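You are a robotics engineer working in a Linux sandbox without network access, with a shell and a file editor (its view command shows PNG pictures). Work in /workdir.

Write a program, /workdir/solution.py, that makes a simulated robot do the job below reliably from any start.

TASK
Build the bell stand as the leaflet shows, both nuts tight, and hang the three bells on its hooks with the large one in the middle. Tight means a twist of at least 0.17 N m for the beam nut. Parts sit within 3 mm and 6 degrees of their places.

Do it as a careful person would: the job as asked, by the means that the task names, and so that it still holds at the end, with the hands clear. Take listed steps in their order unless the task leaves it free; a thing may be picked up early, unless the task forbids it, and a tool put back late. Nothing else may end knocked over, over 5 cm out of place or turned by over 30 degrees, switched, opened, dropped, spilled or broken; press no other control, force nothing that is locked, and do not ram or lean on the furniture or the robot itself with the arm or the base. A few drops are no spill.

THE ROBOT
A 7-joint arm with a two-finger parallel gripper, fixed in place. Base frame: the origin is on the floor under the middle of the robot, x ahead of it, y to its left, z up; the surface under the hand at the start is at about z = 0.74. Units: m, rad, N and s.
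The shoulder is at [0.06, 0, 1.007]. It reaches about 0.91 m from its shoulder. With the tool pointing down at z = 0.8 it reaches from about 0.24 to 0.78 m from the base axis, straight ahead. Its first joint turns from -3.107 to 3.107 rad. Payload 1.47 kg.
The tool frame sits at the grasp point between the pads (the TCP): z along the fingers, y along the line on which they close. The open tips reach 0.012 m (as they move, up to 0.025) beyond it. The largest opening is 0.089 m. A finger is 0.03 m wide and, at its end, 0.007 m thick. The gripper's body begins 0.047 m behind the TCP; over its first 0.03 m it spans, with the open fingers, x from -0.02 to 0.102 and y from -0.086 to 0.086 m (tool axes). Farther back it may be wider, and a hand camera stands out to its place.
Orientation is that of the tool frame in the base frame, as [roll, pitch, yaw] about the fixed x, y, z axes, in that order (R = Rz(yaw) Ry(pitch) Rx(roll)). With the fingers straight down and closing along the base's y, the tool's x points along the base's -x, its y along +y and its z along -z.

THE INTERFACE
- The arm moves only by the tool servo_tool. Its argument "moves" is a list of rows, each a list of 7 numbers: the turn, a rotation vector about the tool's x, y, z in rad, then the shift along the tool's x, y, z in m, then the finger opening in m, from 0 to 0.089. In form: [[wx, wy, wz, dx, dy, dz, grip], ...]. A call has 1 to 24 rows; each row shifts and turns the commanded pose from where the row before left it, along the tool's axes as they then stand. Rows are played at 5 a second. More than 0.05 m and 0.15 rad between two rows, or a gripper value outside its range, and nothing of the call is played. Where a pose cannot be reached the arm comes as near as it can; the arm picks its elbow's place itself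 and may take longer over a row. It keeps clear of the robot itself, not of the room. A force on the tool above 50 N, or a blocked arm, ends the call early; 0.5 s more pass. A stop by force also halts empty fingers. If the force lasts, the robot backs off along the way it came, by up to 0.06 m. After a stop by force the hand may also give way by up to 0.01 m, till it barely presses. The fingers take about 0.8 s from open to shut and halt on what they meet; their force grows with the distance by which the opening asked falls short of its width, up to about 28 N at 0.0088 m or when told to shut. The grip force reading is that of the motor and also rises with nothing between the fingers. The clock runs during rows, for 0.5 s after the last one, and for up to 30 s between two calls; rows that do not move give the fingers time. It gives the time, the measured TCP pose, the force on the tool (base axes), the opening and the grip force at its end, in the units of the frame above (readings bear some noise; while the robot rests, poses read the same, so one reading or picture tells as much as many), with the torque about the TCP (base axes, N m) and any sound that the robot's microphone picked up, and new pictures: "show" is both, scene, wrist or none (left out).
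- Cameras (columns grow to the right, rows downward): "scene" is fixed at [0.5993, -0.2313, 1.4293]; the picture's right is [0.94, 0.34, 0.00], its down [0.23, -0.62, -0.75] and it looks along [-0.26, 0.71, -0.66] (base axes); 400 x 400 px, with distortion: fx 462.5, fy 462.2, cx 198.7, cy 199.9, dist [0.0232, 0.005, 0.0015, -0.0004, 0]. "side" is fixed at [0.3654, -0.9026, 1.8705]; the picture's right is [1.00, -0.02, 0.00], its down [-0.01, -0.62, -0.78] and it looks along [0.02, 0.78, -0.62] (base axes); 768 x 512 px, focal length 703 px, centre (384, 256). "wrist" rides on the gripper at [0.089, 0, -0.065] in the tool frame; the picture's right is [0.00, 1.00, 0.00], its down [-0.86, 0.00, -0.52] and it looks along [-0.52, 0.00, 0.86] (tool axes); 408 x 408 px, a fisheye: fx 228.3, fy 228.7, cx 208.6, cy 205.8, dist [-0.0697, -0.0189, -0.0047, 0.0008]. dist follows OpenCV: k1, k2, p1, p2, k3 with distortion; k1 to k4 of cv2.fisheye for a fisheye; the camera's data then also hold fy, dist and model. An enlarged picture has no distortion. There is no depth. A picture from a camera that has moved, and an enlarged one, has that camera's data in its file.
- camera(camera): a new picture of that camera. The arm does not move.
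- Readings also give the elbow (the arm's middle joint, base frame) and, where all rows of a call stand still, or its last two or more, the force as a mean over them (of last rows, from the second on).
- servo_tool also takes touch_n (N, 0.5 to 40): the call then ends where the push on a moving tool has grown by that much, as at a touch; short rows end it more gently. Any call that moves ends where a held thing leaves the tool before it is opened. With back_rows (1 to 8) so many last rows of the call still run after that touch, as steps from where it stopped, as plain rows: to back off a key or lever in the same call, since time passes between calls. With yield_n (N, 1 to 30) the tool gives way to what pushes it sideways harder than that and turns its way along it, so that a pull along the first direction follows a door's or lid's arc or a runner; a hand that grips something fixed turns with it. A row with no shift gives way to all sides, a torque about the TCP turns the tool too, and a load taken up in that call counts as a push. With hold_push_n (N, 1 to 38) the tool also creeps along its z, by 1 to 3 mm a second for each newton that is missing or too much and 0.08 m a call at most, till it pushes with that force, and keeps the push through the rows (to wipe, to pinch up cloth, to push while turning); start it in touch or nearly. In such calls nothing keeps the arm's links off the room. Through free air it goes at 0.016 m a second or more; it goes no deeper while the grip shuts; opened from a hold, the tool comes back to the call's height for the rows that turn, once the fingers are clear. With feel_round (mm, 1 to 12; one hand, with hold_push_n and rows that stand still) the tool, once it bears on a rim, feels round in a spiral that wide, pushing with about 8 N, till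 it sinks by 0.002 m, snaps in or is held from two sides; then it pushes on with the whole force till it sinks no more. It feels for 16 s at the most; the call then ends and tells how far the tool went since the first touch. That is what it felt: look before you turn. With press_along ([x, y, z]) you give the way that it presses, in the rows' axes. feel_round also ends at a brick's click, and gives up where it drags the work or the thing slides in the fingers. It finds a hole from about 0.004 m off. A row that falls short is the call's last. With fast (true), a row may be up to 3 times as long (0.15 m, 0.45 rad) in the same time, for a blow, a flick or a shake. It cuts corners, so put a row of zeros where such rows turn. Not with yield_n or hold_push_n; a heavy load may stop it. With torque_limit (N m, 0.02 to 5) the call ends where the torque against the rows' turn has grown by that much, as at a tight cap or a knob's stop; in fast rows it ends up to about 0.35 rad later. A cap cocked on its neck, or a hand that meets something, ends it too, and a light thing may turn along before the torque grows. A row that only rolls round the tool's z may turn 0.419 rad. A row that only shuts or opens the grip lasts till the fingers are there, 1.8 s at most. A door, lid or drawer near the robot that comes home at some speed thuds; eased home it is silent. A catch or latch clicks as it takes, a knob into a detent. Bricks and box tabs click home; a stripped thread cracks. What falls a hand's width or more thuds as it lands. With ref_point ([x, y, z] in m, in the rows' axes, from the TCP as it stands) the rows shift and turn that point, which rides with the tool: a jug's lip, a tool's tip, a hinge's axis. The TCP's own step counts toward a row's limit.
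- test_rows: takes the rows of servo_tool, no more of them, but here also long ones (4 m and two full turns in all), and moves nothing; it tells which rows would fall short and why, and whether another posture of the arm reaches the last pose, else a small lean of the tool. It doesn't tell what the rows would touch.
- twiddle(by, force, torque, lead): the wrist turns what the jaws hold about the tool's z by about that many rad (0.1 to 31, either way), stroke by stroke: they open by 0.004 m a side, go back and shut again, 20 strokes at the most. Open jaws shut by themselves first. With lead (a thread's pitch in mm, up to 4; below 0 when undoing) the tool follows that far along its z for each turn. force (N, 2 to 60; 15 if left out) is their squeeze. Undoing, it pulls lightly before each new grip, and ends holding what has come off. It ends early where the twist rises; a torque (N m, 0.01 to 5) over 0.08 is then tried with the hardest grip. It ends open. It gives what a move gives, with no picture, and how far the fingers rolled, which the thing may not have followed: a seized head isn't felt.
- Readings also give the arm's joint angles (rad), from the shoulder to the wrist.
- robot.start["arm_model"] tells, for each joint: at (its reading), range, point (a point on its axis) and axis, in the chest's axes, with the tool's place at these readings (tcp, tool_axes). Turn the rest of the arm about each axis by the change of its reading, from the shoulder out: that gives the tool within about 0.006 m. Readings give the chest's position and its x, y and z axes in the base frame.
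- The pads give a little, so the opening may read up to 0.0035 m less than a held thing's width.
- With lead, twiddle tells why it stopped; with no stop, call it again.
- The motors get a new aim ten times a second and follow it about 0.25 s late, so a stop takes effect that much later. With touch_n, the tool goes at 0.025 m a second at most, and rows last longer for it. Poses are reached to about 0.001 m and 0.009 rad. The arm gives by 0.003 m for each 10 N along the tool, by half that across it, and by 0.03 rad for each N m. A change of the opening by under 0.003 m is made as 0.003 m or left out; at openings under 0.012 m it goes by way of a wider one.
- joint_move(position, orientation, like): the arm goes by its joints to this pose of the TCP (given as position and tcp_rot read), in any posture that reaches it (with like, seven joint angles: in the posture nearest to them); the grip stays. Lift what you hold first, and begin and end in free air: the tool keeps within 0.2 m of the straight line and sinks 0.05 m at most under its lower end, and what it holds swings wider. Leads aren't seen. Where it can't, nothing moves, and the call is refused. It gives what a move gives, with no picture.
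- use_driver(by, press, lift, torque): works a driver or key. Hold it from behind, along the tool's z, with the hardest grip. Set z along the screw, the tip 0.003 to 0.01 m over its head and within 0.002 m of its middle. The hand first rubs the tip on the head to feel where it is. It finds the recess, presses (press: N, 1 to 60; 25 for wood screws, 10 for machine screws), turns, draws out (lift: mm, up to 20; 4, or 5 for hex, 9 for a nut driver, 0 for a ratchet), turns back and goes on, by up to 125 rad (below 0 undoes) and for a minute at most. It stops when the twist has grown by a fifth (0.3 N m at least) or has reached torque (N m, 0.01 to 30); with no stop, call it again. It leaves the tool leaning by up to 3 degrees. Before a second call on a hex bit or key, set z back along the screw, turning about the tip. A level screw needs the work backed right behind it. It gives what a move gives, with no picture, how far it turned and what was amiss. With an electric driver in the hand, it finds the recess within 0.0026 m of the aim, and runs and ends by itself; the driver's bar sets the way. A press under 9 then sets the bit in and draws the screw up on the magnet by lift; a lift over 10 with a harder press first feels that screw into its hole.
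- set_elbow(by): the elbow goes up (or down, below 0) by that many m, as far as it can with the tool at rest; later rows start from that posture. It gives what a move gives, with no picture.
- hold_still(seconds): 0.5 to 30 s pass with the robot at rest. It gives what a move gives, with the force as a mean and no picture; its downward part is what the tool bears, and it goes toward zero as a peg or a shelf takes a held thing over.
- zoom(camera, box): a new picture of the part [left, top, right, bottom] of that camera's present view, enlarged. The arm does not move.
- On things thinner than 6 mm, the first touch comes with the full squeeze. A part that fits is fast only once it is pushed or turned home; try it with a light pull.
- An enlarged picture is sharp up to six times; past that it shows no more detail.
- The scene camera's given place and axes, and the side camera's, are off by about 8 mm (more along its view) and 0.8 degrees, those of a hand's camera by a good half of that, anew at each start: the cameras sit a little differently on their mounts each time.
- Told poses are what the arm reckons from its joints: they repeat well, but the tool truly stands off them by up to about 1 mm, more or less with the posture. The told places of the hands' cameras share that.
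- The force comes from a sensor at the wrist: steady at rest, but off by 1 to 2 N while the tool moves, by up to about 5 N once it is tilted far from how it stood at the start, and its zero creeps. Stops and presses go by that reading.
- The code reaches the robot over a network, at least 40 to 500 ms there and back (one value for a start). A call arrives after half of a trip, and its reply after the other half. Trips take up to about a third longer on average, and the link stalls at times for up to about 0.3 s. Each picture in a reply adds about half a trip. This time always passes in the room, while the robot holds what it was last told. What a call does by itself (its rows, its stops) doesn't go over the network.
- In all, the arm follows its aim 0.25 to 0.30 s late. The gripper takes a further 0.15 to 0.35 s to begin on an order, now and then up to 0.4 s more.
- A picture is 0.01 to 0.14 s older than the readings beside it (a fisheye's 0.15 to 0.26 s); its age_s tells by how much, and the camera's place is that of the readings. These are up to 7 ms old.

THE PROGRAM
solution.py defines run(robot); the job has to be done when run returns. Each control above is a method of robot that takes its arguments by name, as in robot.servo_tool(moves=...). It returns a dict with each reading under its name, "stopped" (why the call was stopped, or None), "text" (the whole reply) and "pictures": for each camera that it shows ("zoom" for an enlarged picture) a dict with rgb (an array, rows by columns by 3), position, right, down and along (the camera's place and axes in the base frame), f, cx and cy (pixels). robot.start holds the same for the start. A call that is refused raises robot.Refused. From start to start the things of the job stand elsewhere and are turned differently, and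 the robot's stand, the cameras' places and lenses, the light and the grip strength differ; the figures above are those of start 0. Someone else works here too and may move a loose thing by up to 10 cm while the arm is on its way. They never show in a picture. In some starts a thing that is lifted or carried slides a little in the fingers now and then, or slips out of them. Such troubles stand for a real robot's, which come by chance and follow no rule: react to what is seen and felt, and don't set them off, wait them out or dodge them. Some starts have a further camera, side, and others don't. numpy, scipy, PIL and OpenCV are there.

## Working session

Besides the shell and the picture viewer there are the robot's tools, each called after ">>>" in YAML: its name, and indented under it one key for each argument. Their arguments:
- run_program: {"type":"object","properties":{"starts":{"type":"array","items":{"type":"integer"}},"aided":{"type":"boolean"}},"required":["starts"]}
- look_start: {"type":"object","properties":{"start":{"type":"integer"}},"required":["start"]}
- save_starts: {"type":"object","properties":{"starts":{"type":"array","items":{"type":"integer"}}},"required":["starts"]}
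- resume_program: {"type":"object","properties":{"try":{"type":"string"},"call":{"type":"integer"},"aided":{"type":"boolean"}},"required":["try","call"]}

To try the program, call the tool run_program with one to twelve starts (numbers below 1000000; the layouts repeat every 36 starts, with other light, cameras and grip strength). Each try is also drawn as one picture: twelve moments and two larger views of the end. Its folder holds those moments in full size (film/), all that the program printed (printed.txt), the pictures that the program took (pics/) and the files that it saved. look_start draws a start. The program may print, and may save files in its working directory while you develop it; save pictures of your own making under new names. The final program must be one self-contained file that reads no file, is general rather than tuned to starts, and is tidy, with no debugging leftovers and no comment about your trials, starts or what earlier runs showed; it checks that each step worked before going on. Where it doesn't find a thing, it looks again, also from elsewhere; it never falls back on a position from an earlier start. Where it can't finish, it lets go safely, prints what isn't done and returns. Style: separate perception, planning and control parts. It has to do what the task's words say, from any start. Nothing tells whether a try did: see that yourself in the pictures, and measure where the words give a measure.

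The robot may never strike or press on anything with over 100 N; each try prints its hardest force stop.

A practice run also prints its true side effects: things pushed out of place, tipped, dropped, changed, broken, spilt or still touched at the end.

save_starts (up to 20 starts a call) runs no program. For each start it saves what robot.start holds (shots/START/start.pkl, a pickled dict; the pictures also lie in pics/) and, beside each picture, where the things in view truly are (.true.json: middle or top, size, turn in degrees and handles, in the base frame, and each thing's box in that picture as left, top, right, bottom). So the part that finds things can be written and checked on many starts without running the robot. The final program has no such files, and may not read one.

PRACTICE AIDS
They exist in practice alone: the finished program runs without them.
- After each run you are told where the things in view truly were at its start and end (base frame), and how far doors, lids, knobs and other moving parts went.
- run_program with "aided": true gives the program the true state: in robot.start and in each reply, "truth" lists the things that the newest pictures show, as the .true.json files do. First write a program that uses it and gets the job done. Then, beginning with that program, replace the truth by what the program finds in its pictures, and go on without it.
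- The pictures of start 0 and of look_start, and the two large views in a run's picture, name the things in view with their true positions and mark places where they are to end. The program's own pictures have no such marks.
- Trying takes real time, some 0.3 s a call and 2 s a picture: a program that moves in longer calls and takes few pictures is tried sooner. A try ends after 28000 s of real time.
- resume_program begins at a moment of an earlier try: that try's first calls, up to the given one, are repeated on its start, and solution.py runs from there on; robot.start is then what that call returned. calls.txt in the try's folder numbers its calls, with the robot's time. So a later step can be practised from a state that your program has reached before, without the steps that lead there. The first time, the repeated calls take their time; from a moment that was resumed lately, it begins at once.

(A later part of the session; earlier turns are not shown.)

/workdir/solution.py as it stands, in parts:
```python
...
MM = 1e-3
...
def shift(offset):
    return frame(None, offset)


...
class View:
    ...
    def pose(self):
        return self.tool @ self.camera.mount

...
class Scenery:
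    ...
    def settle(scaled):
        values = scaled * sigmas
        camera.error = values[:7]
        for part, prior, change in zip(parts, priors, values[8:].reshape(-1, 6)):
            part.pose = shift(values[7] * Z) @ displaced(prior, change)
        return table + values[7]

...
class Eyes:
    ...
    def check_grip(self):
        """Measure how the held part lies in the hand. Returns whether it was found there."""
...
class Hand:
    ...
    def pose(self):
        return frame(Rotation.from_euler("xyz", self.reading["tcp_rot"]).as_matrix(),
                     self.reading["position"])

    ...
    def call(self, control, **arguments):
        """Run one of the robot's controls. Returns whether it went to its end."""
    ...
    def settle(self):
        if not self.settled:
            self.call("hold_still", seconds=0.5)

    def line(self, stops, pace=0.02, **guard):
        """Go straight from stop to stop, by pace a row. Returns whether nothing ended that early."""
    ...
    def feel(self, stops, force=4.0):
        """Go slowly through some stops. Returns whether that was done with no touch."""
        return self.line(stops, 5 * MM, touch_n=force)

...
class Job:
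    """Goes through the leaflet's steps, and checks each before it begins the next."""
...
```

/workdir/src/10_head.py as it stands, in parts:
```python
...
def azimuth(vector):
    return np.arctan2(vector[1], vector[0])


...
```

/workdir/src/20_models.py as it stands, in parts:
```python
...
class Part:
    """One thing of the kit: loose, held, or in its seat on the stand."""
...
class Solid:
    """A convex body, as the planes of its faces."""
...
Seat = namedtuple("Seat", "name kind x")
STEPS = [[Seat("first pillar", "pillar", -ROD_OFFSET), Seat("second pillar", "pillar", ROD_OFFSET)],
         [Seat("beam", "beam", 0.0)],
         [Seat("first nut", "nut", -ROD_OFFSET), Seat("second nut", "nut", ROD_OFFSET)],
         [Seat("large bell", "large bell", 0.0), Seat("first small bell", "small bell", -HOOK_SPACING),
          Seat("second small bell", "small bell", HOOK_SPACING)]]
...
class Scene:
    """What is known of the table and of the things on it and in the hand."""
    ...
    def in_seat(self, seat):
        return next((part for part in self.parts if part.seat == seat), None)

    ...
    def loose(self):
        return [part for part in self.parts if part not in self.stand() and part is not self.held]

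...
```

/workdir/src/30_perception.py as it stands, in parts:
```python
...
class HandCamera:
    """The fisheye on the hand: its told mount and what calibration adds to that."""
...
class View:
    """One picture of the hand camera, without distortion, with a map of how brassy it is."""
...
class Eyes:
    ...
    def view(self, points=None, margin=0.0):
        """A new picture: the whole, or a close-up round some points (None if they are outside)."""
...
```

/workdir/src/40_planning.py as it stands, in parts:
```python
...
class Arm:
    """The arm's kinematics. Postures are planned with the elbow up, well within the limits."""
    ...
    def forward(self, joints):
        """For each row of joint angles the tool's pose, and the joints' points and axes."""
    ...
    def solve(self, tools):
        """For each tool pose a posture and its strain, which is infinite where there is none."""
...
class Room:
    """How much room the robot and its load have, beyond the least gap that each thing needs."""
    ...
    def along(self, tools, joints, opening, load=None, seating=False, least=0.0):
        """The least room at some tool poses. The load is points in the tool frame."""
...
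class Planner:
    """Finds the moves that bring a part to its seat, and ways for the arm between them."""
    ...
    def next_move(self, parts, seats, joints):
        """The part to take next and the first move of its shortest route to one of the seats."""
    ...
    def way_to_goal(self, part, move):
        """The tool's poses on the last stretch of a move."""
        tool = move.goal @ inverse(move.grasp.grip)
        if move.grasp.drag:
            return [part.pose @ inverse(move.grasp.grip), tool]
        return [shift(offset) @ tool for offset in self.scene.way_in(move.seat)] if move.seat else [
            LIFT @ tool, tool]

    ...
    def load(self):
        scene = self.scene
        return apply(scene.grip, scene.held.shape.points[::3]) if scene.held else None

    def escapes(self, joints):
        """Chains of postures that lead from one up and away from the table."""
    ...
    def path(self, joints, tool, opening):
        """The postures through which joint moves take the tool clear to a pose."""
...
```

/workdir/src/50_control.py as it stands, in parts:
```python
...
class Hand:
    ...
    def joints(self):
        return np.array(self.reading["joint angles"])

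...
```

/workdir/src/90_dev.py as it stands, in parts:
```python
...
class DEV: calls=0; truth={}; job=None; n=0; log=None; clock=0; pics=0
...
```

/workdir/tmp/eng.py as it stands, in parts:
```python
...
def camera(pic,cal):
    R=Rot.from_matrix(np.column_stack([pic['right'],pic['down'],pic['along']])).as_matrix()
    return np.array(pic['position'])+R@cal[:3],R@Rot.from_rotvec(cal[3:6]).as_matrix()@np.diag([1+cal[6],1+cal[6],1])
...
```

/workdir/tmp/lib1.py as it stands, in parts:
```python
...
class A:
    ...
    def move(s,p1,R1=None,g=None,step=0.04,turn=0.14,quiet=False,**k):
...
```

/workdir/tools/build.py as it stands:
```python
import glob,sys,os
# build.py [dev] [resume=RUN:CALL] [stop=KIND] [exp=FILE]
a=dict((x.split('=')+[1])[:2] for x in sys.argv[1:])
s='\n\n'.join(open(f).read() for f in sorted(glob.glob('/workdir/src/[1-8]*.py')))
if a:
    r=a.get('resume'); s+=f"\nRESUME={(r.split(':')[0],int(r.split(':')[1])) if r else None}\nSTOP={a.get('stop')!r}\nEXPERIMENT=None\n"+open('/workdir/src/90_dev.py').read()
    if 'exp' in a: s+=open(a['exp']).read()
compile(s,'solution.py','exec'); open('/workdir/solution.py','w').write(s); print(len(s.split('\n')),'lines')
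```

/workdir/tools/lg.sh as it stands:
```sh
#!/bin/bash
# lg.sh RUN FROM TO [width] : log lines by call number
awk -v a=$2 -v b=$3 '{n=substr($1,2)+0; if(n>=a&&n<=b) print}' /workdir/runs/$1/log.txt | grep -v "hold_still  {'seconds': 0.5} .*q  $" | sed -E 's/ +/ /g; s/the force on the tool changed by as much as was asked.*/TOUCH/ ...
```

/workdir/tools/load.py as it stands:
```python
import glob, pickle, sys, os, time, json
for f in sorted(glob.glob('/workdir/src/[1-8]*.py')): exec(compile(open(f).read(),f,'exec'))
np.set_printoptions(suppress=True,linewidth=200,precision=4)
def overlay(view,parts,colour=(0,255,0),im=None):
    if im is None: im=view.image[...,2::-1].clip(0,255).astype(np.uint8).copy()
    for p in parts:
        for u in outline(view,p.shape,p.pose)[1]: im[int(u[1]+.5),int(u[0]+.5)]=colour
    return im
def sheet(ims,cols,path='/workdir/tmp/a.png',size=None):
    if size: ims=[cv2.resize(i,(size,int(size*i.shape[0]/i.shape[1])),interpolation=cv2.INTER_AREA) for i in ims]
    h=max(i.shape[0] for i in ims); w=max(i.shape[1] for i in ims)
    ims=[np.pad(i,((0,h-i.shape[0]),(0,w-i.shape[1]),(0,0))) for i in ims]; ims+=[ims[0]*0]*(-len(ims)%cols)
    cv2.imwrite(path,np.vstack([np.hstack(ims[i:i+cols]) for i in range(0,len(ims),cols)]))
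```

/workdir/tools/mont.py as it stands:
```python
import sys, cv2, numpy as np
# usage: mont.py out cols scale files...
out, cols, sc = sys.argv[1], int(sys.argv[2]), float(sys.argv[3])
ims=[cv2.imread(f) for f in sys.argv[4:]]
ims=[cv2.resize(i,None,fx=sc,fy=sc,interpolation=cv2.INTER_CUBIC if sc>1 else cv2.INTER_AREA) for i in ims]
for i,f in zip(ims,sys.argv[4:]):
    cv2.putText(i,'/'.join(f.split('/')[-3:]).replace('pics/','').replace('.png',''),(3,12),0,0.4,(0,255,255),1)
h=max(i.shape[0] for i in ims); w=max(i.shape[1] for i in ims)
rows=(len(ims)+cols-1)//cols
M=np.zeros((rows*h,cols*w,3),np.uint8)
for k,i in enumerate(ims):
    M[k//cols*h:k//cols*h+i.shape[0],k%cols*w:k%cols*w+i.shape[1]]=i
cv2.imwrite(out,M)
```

View /workdir/tmp/a.png

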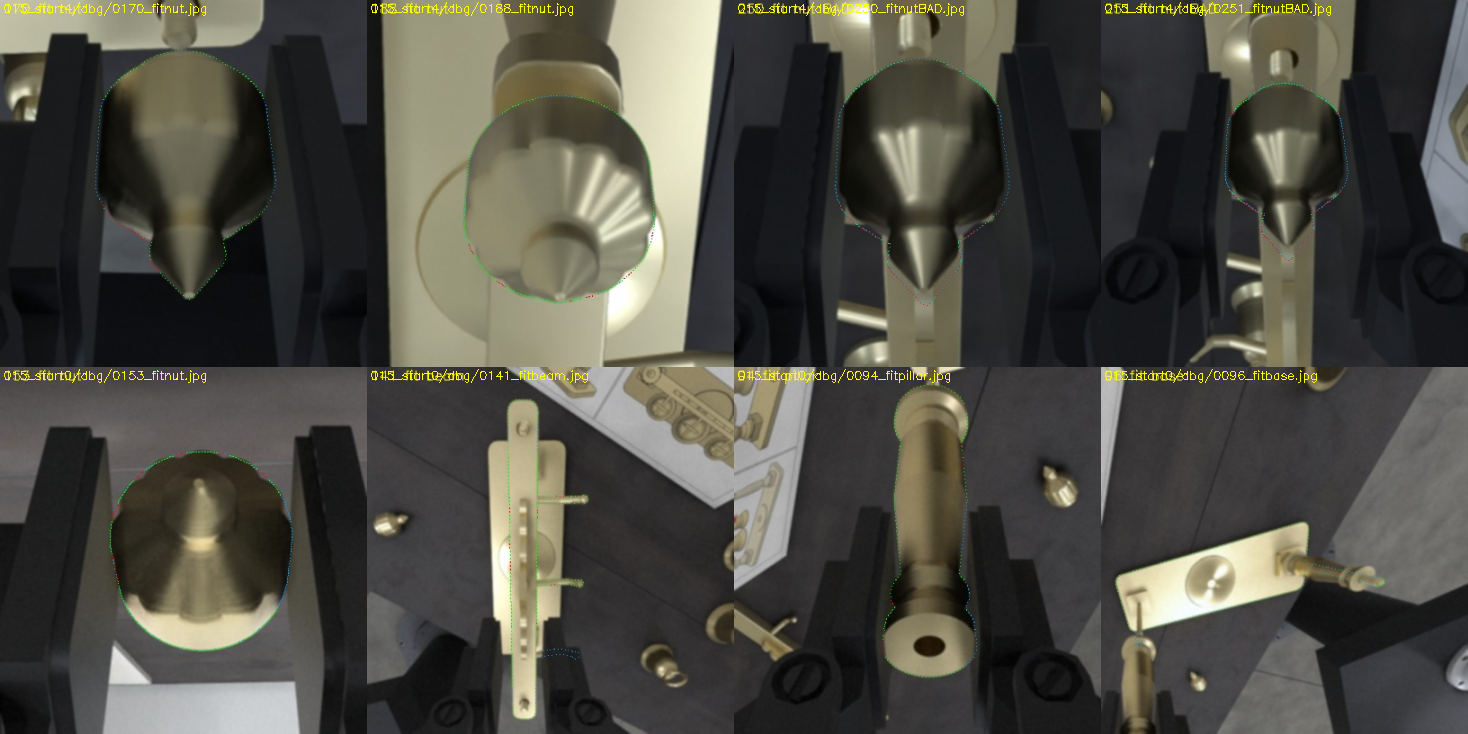

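```bash
cd /workdir && cat >> tools/load.py <<'E'
def restore(s,start):
    sc=Scene(); cam=HandCamera(start)
    sc.parts=[Part(k,p) for k,p,_ in s['parts']]
    for p,x in zip(sc.parts,s['parts']): p.seat=Seat(*x[2]) if x[2] else None
    sc.held=None if s['held'] is None else sc.parts[s['held']]
    sc.grip,sc.table,sc.leaflet,sc.wall=s['grip'],s['table'],s['leaflet'],s['wall']
    if s['ground']: sc.ground=Solid.__new__(Solid); sc.ground.__dict__.update(s['ground'])
    cam.error,cam.tint=s['error'],s['tint']
    return sc,cam
def at(run,call):
    d=f'/workdir/runs/{run}/dbg/'; start=pickle.load(open(d+'start.pkl','rb'))
    f=d+f'{call:04d}.pkl'
    if os.path.exists(f):
        pic,op,s,*rest=pickle.load(open(f,'rb')); sc,cam=restore(s,start); v=View(pic,cam,op); v.truth=rest[0] if rest else None
    else: s=pickle.load(open(d+f'state_{call:04d}.pkl','rb')); sc,cam=restore(s,start); v=None
    return start,s,sc,v
E
export OPENBLAS_NUM_THREADS=1; cat > tmp/t1.py <<'E'
exec(open('/workdir/tools/load.py').read())
for run,c0,c1 in (('015_start0',141,153),('015_start1',76,87)):
    start,s,sc,v=at(run,c0); arm=Arm(start); pl=Planner(sc,arm)
    seats=[x for x in [[y for y in st if not sc.in_seat(y)] for st in STEPS] if x][0]
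    part,mv=pl.next_move([p for p in sc.loose() if p.kind==seats[0].kind],seats,s['joints'])
    start,s,sc,v=at(run,c1); pl=Planner(sc,arm); mv=mv._replace(grasp=mv.grasp._replace(grip=sc.grip))
    hover=pl.way_to_goal(sc.held,mv)[0]; q=s['joints']; g=arm.solve([hover])[0][0]
    print(q,g,arm.forward(q[None])[0][0][:3,3],hover[:3,3], sc.wall[:3,3],sc.leaflet[:3,3],np.degrees(azimuth(sc.wall[:3,0])))
    room=Room(sc,arm)
    for x in (q,g): print(room.along(arm.forward(x[None])[0],x[None],0.019,pl.load(),least=-1))
    try:
        P=pl.path(q,hover,0.025); print(np.array(P))
        print(arm.forward(np.linspace(q,P[0],8))[0][:,:3,3])
    except Trouble as e:
        for ch in pl.escapes(q):
            st=[q]+ch
            print(len(ch),[np.round([room.along(arm.forward(x[None])[0],x[None],0.019,pl.load(),least=-1)*1e3 for x in np.linspace(a,b,8)],1).tolist() for a,b in zip(st,st[1:])])
        for ch in pl.escapes(g):
            st=[g]+ch
            print(len(ch),[np.round([room.along(arm.forward(x[None])[0],x[None],0.019,pl.load(),least=-1)*1e3 for x in np.linspace(a,b,8)],1).tolist() for a,b in zip(st,st[1:])])
E
python3 tmp/t1.py
```

```text
[ 1.517  0.386  0.054  2.133 -1.042  0.501 -1.347] [ 1.7698  1.0306  0.      1.1956 -0.8927  1.6141  2.3666] [0.1029 0.5479 0.8045] [0.1416 0.5808 0.8015] [0.6113 0.6568 0.7396] [0.4557 0.5012 0.7396] 45.0
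0.03
0.03
[[ 1.7698  1.0306  0.      1.1956 -0.8927  1.6141  2.3666]]
[[0.1029 0.5479 0.8045]
 [0.1204 0.5667 0.8004]
 [0.1344 0.5809 0.7977]
 [0.1445 0.5902 0.7964]
 [0.1505 0.5947 0.7962]
 [0.152  0.5945 0.7971]
 [0.149  0.5898 0.7989]
 [0.1416 0.5808 0.8015]]
[ 0.763  1.141 -0.005  0.714 -0.803  1.356  1.756] [ 0.5927 -0.4102  0.      2.5138 -0.8931  1.1198  1.8901] [0.691 0.377 0.875] [0.4384 0.0776 0.998 ] [0.797  0.1104 0.7391] [0.55   0.1104 0.7391] 3.391492905405566e-17
0.007635327299051704
0.00822302077666483
0 []
1 [[7.6, 0.7, 13.7, 12.8, 22.1, 30.0, 30.0, 30.0]]
1 [[7.6, 13.7, 22.1, 30.0, 30.0, 30.0, 30.0, 30.0]]
0 []
1 [[8.2, 16.9, 25.6, 30.0, 30.0, 30.0, 30.0, 30.0]]
1 [[8.2, 25.9, 30.0, 30.0, 30.0, 30.0, 30.0, 30.0]]
1 [[8.2, 30.0, 30.0, 30.0, 30.0, 30.0, 30.0, 30.0]]
1 [[8.2, 16.0, 24.9, 30.0, 30.0, 30.0, 30.0, 30.0]]
1 [[8.2, 24.9, 30.0, 30.0, 30.0, 30.0, 30.0, 30.0]]
2 [[8.2, 30.0, 30.0, 30.0, 30.0, 30.0, 30.0, 30.0], [30.0, 30.0, 30.0, 30.0, 30.0, 30.0, 30.0, 30.0]]
```

```bash
cd /workdir && ls runs/015_start4/dbg | grep state; cat > tmp/e1.py <<'E'

def lower(self, part, move):
    hand, stops = self.hand, self.planner.way_to_goal(part, move)
    off=shift(np.array({'pillar':[2.5,1.5,0],'beam':[-2.5,2.5,0],'nut':[1.5,-2,0]}[part.kind])*MM)
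    entry = off@shift(-8 * MM * Z) @ stops[0]
    hand.line([stops[0], entry], 5 * MM)
    short=lambda: ((hand.pose @ self.scene.grip)[:3, 3] - move.goal[:3, 3]).round(4)*1e3
    for k in range(3):
        hand.feel([shift(-(short()[2]+4) * MM * Z) @ hand.aim], 5.0); hand.settle()
        print(part.kind,'felt',short())
        if short()[2]<2 or (part.kind=='nut' and k): break
        hand.call('servo_tool',moves=[[0]*7]*3,hold_push_n=8.0,feel_round=5.0,press_along=(hand.pose[:3,:3].T@-Z).tolist())
        hand.aim=hand.pose
        print('round',short(),hand.reading['contact_force'],hand.reading['text'].split('\n')[-2:][0][-200:],hand.reading['stopped'])
    self.eyes.check_grip(); print(short())
    return short()[2]/1e3
Job.lower_on_rods=lower
def tighten(self,part,move): raise SystemExit
Job.tighten=tighten
E
python3 tools/build.py dev resume=015_start4:$(ls runs/015_start4/dbg | grep state | sed -n 2p | tr -dc 0-9 | sed 's/^0*//') exp=tmp/e1.py; grep RESUME= solution.py
```

```text
state_0047.pkl
state_0074.pkl
state_0105.pkl
state_0132.pkl
state_0156.pkl
state_0188.pkl
state_0212.pkl
state_0235.pkl
state_0251.pkl
1914 lines
RESUME=('015_start4', 74)
```

>>> resume_program:
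  try: "015_start4"
  call: 74
  aided: true

```text
start 4: the program ran to its end; ended at 313 s after 106 calls; force stops 0; side effects: bs nut0 is still touched; picture: runs/016_start4/film.png
truly, at the start (base frame, m): bell stand base middle [0.507, 0.203, 0.813], turned -86.0 degrees; hook beam middle [0.486, 0.569, 0.762], turned 84.0 degrees; brass pillar middle [0.364, 0.405, 0.792], turned 93.0 degrees; brass pillar middle [0.588, 0.512, 0.792], turned 91.0 degrees; small bell middle [0.387, 0.307, 0.77], turned -58.0 degrees; large bell middle [0.507, -0.046, 0.775], turned -18.0 degrees; small bell middle [0.389, 0.151, 0.77], turned -158.0 degrees; beam nut middle [0.386, 0.665, 0.752], turned -131.0 degrees; beam nut middle [0.497, 0.391, 0.752], turned -30.0 degrees; bell stand leaflet middle [0.695, 0.185, 0.873], turned -89.0 degrees
truly, at the end (base frame, m): bell stand base middle [0.507, 0.203, 0.813], turned -86.0 degrees; hook beam middle [0.491, 0.201, 0.89], turned -86.0 degrees; brass pillar middle [0.513, 0.108, 0.816], turned 81.0 degrees; brass pillar middle [0.5, 0.297, 0.816], turned 157.0 degrees; small bell middle [0.387, 0.307, 0.77], turned -58.0 degrees; large bell middle [0.507, -0.046, 0.775], turned -18.0 degrees; small bell middle [0.389, 0.151, 0.77], turned -158.0 degrees; beam nut middle [0.513, 0.108, 0.9], turned -87.0 degrees; beam nut middle [0.497, 0.391, 0.752], turned -30.0 degrees; bell stand leaflet middle [0.695, 0.185, 0.873], turned -89.0 degrees
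pillar felt [  2.9   1.5 122.2]
round [ 0.2 -2.3 42.2] [1.0, 1.0, -2.4] chest position: [0.0001, 0.0, 1.0069] None
pillar felt [ 0.5 -2.2 -1.1]
[-0.9  0.5  0. ]
pillar short by 0.0 28.0
seen [-0.3 -0.3  0.1]
beam felt [-2.1  2.5 18.9]
round [-0.7  0.8  0.8] [0.2, 0.8, -2.2] chest axes: [[1.0, 0.0, 0.0], [0.0, 1.0, 0.0], [0.0, 0.0, 1.0]] stopped in row 3: it sank and bears again, or is held from two sides; the commanded pose is now the measured one
beam felt [0.3 1.2 0.9]
[0.3 1.1 1.1]
beam short by 1.1 26.2
seen [0.2 0.7 0.4]
nut felt [ 1.3 -2.4  9.2]
round [1.1 0.4 6.1] [0.9, 0.5, 0.3] chest axes: [[1.0, 0.0001, 0.0], [-0.0001, 1.0, 0.0], [0.0, 0.0, 1.0]] stopped in row 3: it sank and bears again, or is held from two sides; the commanded pose is now the measured one
nut felt [1.1 0.4 6.1]
[0.7 0.5 6.9]
nut short by 6.9 28.1
```

```bash
cd /workdir && cat > tmp/e1.py <<'E'

def EXPERIMENT(job):
    h=job.hand; r=h.robot
    def show():
        p=r.camera(camera='wrist')
        return [(t['centre'][2],t['yaw']) for t in DEV.last if 'nut' in t['name'] and abs(t['centre'][1]-.15)<.1]+[(t['centre'],t['yaw']) for t in DEV.last if 'base' in t['name']]
    h.call('twiddle',by=3.0,torque=0.08,lead=0.5); print(show(),h.joints[6])
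    def stroke(step,n,**k):
        back=-0.8-h.joints[6]
        m=int(abs(back)/.4)+1
        h.call('servo_tool',moves=[[0,0,back/m,0,0,0,0.036]]*m)
        h.call('servo_tool',moves=[[0]*7]*3); t0=h.reading['torque'][2]
        h.call('servo_tool',moves=[[0,0,step,0,0,0,0]]*n,**k)
        t=h.reading['torque'][2]; w=h.width; st=h.reading['stopped']
        h.call('servo_tool',moves=[[0]*6+[0.036]]*3)
        print(step,n,k,t0,t,w,st,show())
    stroke(0.05,16); stroke(0.05,16); stroke(0.15,8); stroke(0.15,8); stroke(0.4,4); stroke(0.4,4); stroke(0.4,4); stroke(0.45,4,fast=True); stroke(0.45,4,fast=True)
E
python3 tools/build.py dev resume=012_start4:182 exp=tmp/e1.py
```

```text
1912 lines
```

>>> resume_program:
  try: "012_start4"
  call: 182
  aided: true

```text
start 4: the program ran to its end; ended at 526 s after 48 calls; force stops 0; side effects: none; picture: runs/017_start4/film.png
truly, at the start (base frame, m): bell stand base middle [0.507, 0.203, 0.813], turned -86.0 degrees; hook beam middle [0.486, 0.569, 0.762], turned 84.0 degrees; brass pillar middle [0.364, 0.405, 0.792], turned 93.0 degrees; brass pillar middle [0.588, 0.512, 0.792], turned 91.0 degrees; small bell middle [0.387, 0.307, 0.77], turned -58.0 degrees; large bell middle [0.507, -0.046, 0.775], turned -18.0 degrees; small bell middle [0.389, 0.151, 0.77], turned -158.0 degrees; beam nut middle [0.386, 0.665, 0.752], turned -131.0 degrees; beam nut middle [0.497, 0.391, 0.752], turned -30.0 degrees; bell stand leaflet middle [0.695, 0.185, 0.873], turned -89.0 degrees
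truly, at the end (base frame, m): bell stand base middle [0.506, 0.203, 0.813], turned -86.0 degrees; hook beam middle [0.491, 0.202, 0.89], turned -86.0 degrees; brass pillar middle [0.512, 0.108, 0.816], turned 82.0 degrees; brass pillar middle [0.5, 0.297, 0.816], turned 154.0 degrees; small bell middle [0.387, 0.307, 0.77], turned -58.0 degrees; large bell middle [0.507, -0.046, 0.775], turned -18.0 degrees; small bell middle [0.389, 0.151, 0.77], turned -158.0 degrees; beam nut middle [0.513, 0.108, 0.894], turned -118.0 degrees; beam nut middle [0.497, 0.391, 0.752], turned -30.0 degrees; bell stand leaflet middle [0.695, 0.185, 0.873], turned -89.0 degrees
[(0.894, -89.0), ([0.507, 0.203, 0.813], -86.0)] 0.387
0.05 16 {} -0.01 0.13 0.0248 None [(0.894, -110.0), ([0.507, 0.203, 0.813], -86.0)]
0.05 16 {} 0.04 0.16 0.0248 None [(0.894, -111.0), ([0.507, 0.203, 0.813], -86.0)]
0.15 8 {} -0.05 0.2 0.0248 None [(0.894, -112.0), ([0.507, 0.203, 0.813], -86.0)]
0.15 8 {} 0.02 0.14 0.0248 None [(0.894, -113.0), ([0.507, 0.203, 0.813], -86.0)]
0.4 4 {} 0.01 0.13 0.0248 None [(0.894, -115.0), ([0.507, 0.203, 0.813], -86.0)]
0.4 4 {} 0.02 0.13 0.0248 None [(0.894, -117.0), ([0.507, 0.203, 0.813], -86.0)]
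0.4 4 {} -0.03 0.07 0.0248 None [(0.894, -117.0), ([0.507, 0.203, 0.813], -86.0)]
0.45 4 {'fast': True} -0.01 0.14 0.0248 None [(0.894, -117.0), ([0.507, 0.203, 0.813], -86.0)]
0.45 4 {'fast': True} 0.01 0.18 0.0248 None [(0.894, -118.0), ([0.506, 0.203, 0.813], -86.0)]
```

```bash
cd /workdir
python3 tools/mont.py tmp/a.png 3 1.2 runs/015_start4/dbg/*cal0.jpg runs/015_start4/dbg/*cal2.jpg runs/015_start4/dbg/*cal4.jpg runs/015_start1/dbg/*cal0.jpg runs/015_start1/dbg/*cal3.jpg runs/015_start0/dbg/*cal1.jpg
```

```text
(no output)
```

View /workdir/tmp/a.png

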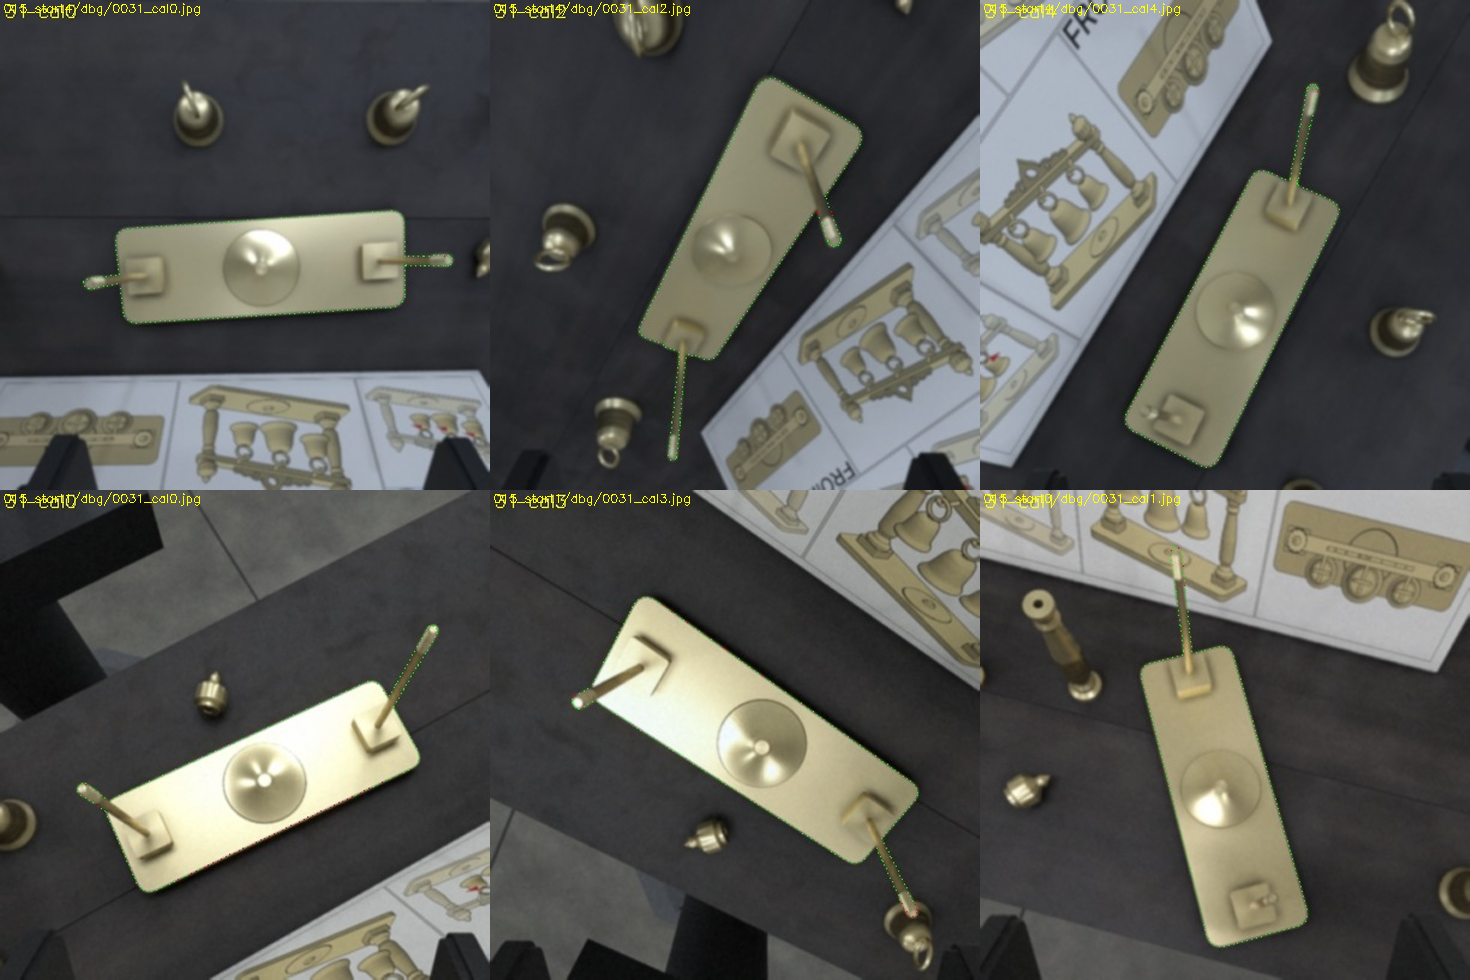

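View /workdir/start0/pics/000_side.png

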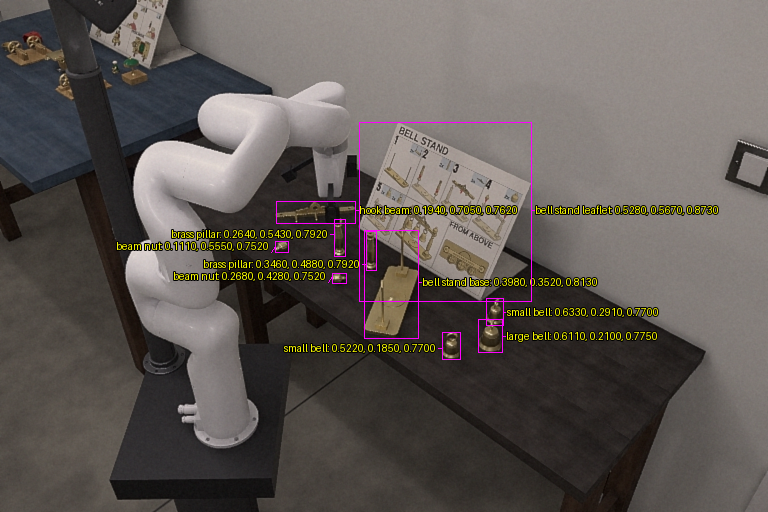

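```bash
cd /workdir && ls shots/*/pics/*side.png | head -30 | tr '\n' ' '; python3 tools/mont.py tmp/a.png 4 0.5 $(ls shots/*/pics/*side.png | head -12); python3 - <<'E'
import pickle,glob,numpy as np
for s in range(0,26):
    st=pickle.load(open(f'/workdir/shots/{s}/start.pkl','rb')); print(s,np.round(st['pictures']['scene']['position'],2),np.round(st['position'],2),st['joint angles'][0],end=' | ')
    if s%2: print()
E
```

```text
shots/0/pics/000_side.png shots/1/pics/000_side.png shots/10/pics/000_side.png shots/11/pics/000_side.png shots/12/pics/000_side.png shots/13/pics/000_side.png shots/14/pics/000_side.png shots/15/pics/000_side.png shots/16/pics/000_side.png shots/17/pics/000_side.png shots/18/pics/000_side.png shots/19/pics/000_side.png shots/2/pics/000_side.png shots/20/pics/000_side.png shots/21/pics/000_side.png shots/22/pics/000_side.png shots/23/pics/000_side.png shots/24/pics/000_side.png shots/25/pics/000_side.png shots/3/pics/000_side.png shots/37/pics/000_side.png shots/38/pics/000_side.png shots/39/pics/000_side.png shots/4/pics/000_side.png shots/41/pics/000_side.png shots/43/pics/000_side.png shots/47/pics/000_side.png shots/49/pics/000_side.png shots/5/pics/000_side.png shots/54/pics/000_side.png 0 [ 0.6  -0.23  1.43] [0.27 0.4  0.99] 1.098 | 1 [ 0.08 -0.32  1.64] [0.26 0.32 1.06] 1.018 | 
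2 [ 0.42 -0.06  1.54] [0.02 0.37 1.04] 1.66 | 3 [ 0.39 -0.41  1.41] [0.02 0.4  1.03] 1.653 | 
4 [0.02 0.72 1.62] [0.46 0.2  1.  ] 0.457 | 5 [ 0.33 -0.17  1.49] [-0.01  0.37  1.02] 1.763 | 
6 [ 0.4  -0.14  1.5 ] [0.12 0.39 0.99] 1.417 | 7 [ 0.01 -0.78  1.52] [0.13 0.37 1.05] 1.382 | 
8 [-0.39  0.62  1.46] [0.43 0.3  0.98] 0.62 | 9 [ 0.02 -0.84  1.62] [0.37 0.13 1.08] 1.204 | 
10 [0.1  0.58 1.6 ] [0.46 0.08 1.07] 1.606 | 11 [ 0.65 -0.61  2.06] [0.06 0.43 1.05] 1.555 | 
12 [0.12 0.7  1.63] [0.47 0.04 1.04] 1.513 | 13 [ 0.43 -0.13  1.44] [0.08 0.36 1.04] 1.485 | 
14 [ 0.47 -0.12  1.54] [0.25 0.43 1.02] 1.134 | 15 [-0.86  0.53  1.52] [0.27 0.29 1.04] 0.941 | 
16 [0.01 0.84 1.55] [0.42 0.2  1.05] 1.093 | 17 [-0.81  0.62  1.64] [0.37 0.38 1.07] 0.874 | 
18 [-0.25  0.51  1.55] [0.37 0.11 1.09] 1.201 | 19 [0.1  0.89 1.41] [0.41 0.22 1.08] 0.869 | 
20 [-0.37  1.49  1.72] [0.15 0.49 1.  ] 1.386 | 21 [-0.4   0.49  1.46] [0.45 0.17 1.01] 1.751 | 
22 [ 0.55 -0.14  1.43] [-0.07  0.5   1.02] 1.822 | 23 [ 0.4  -0.18  1.63] [-0.02  0.49  0.99] 1.726 | 
24 [-0.16  0.92  1.77] [0.46 0.07 0.98] 1.592 | 25 [0.24 0.89 1.41] [0.29 0.33 1.04] 0.934 | 
```

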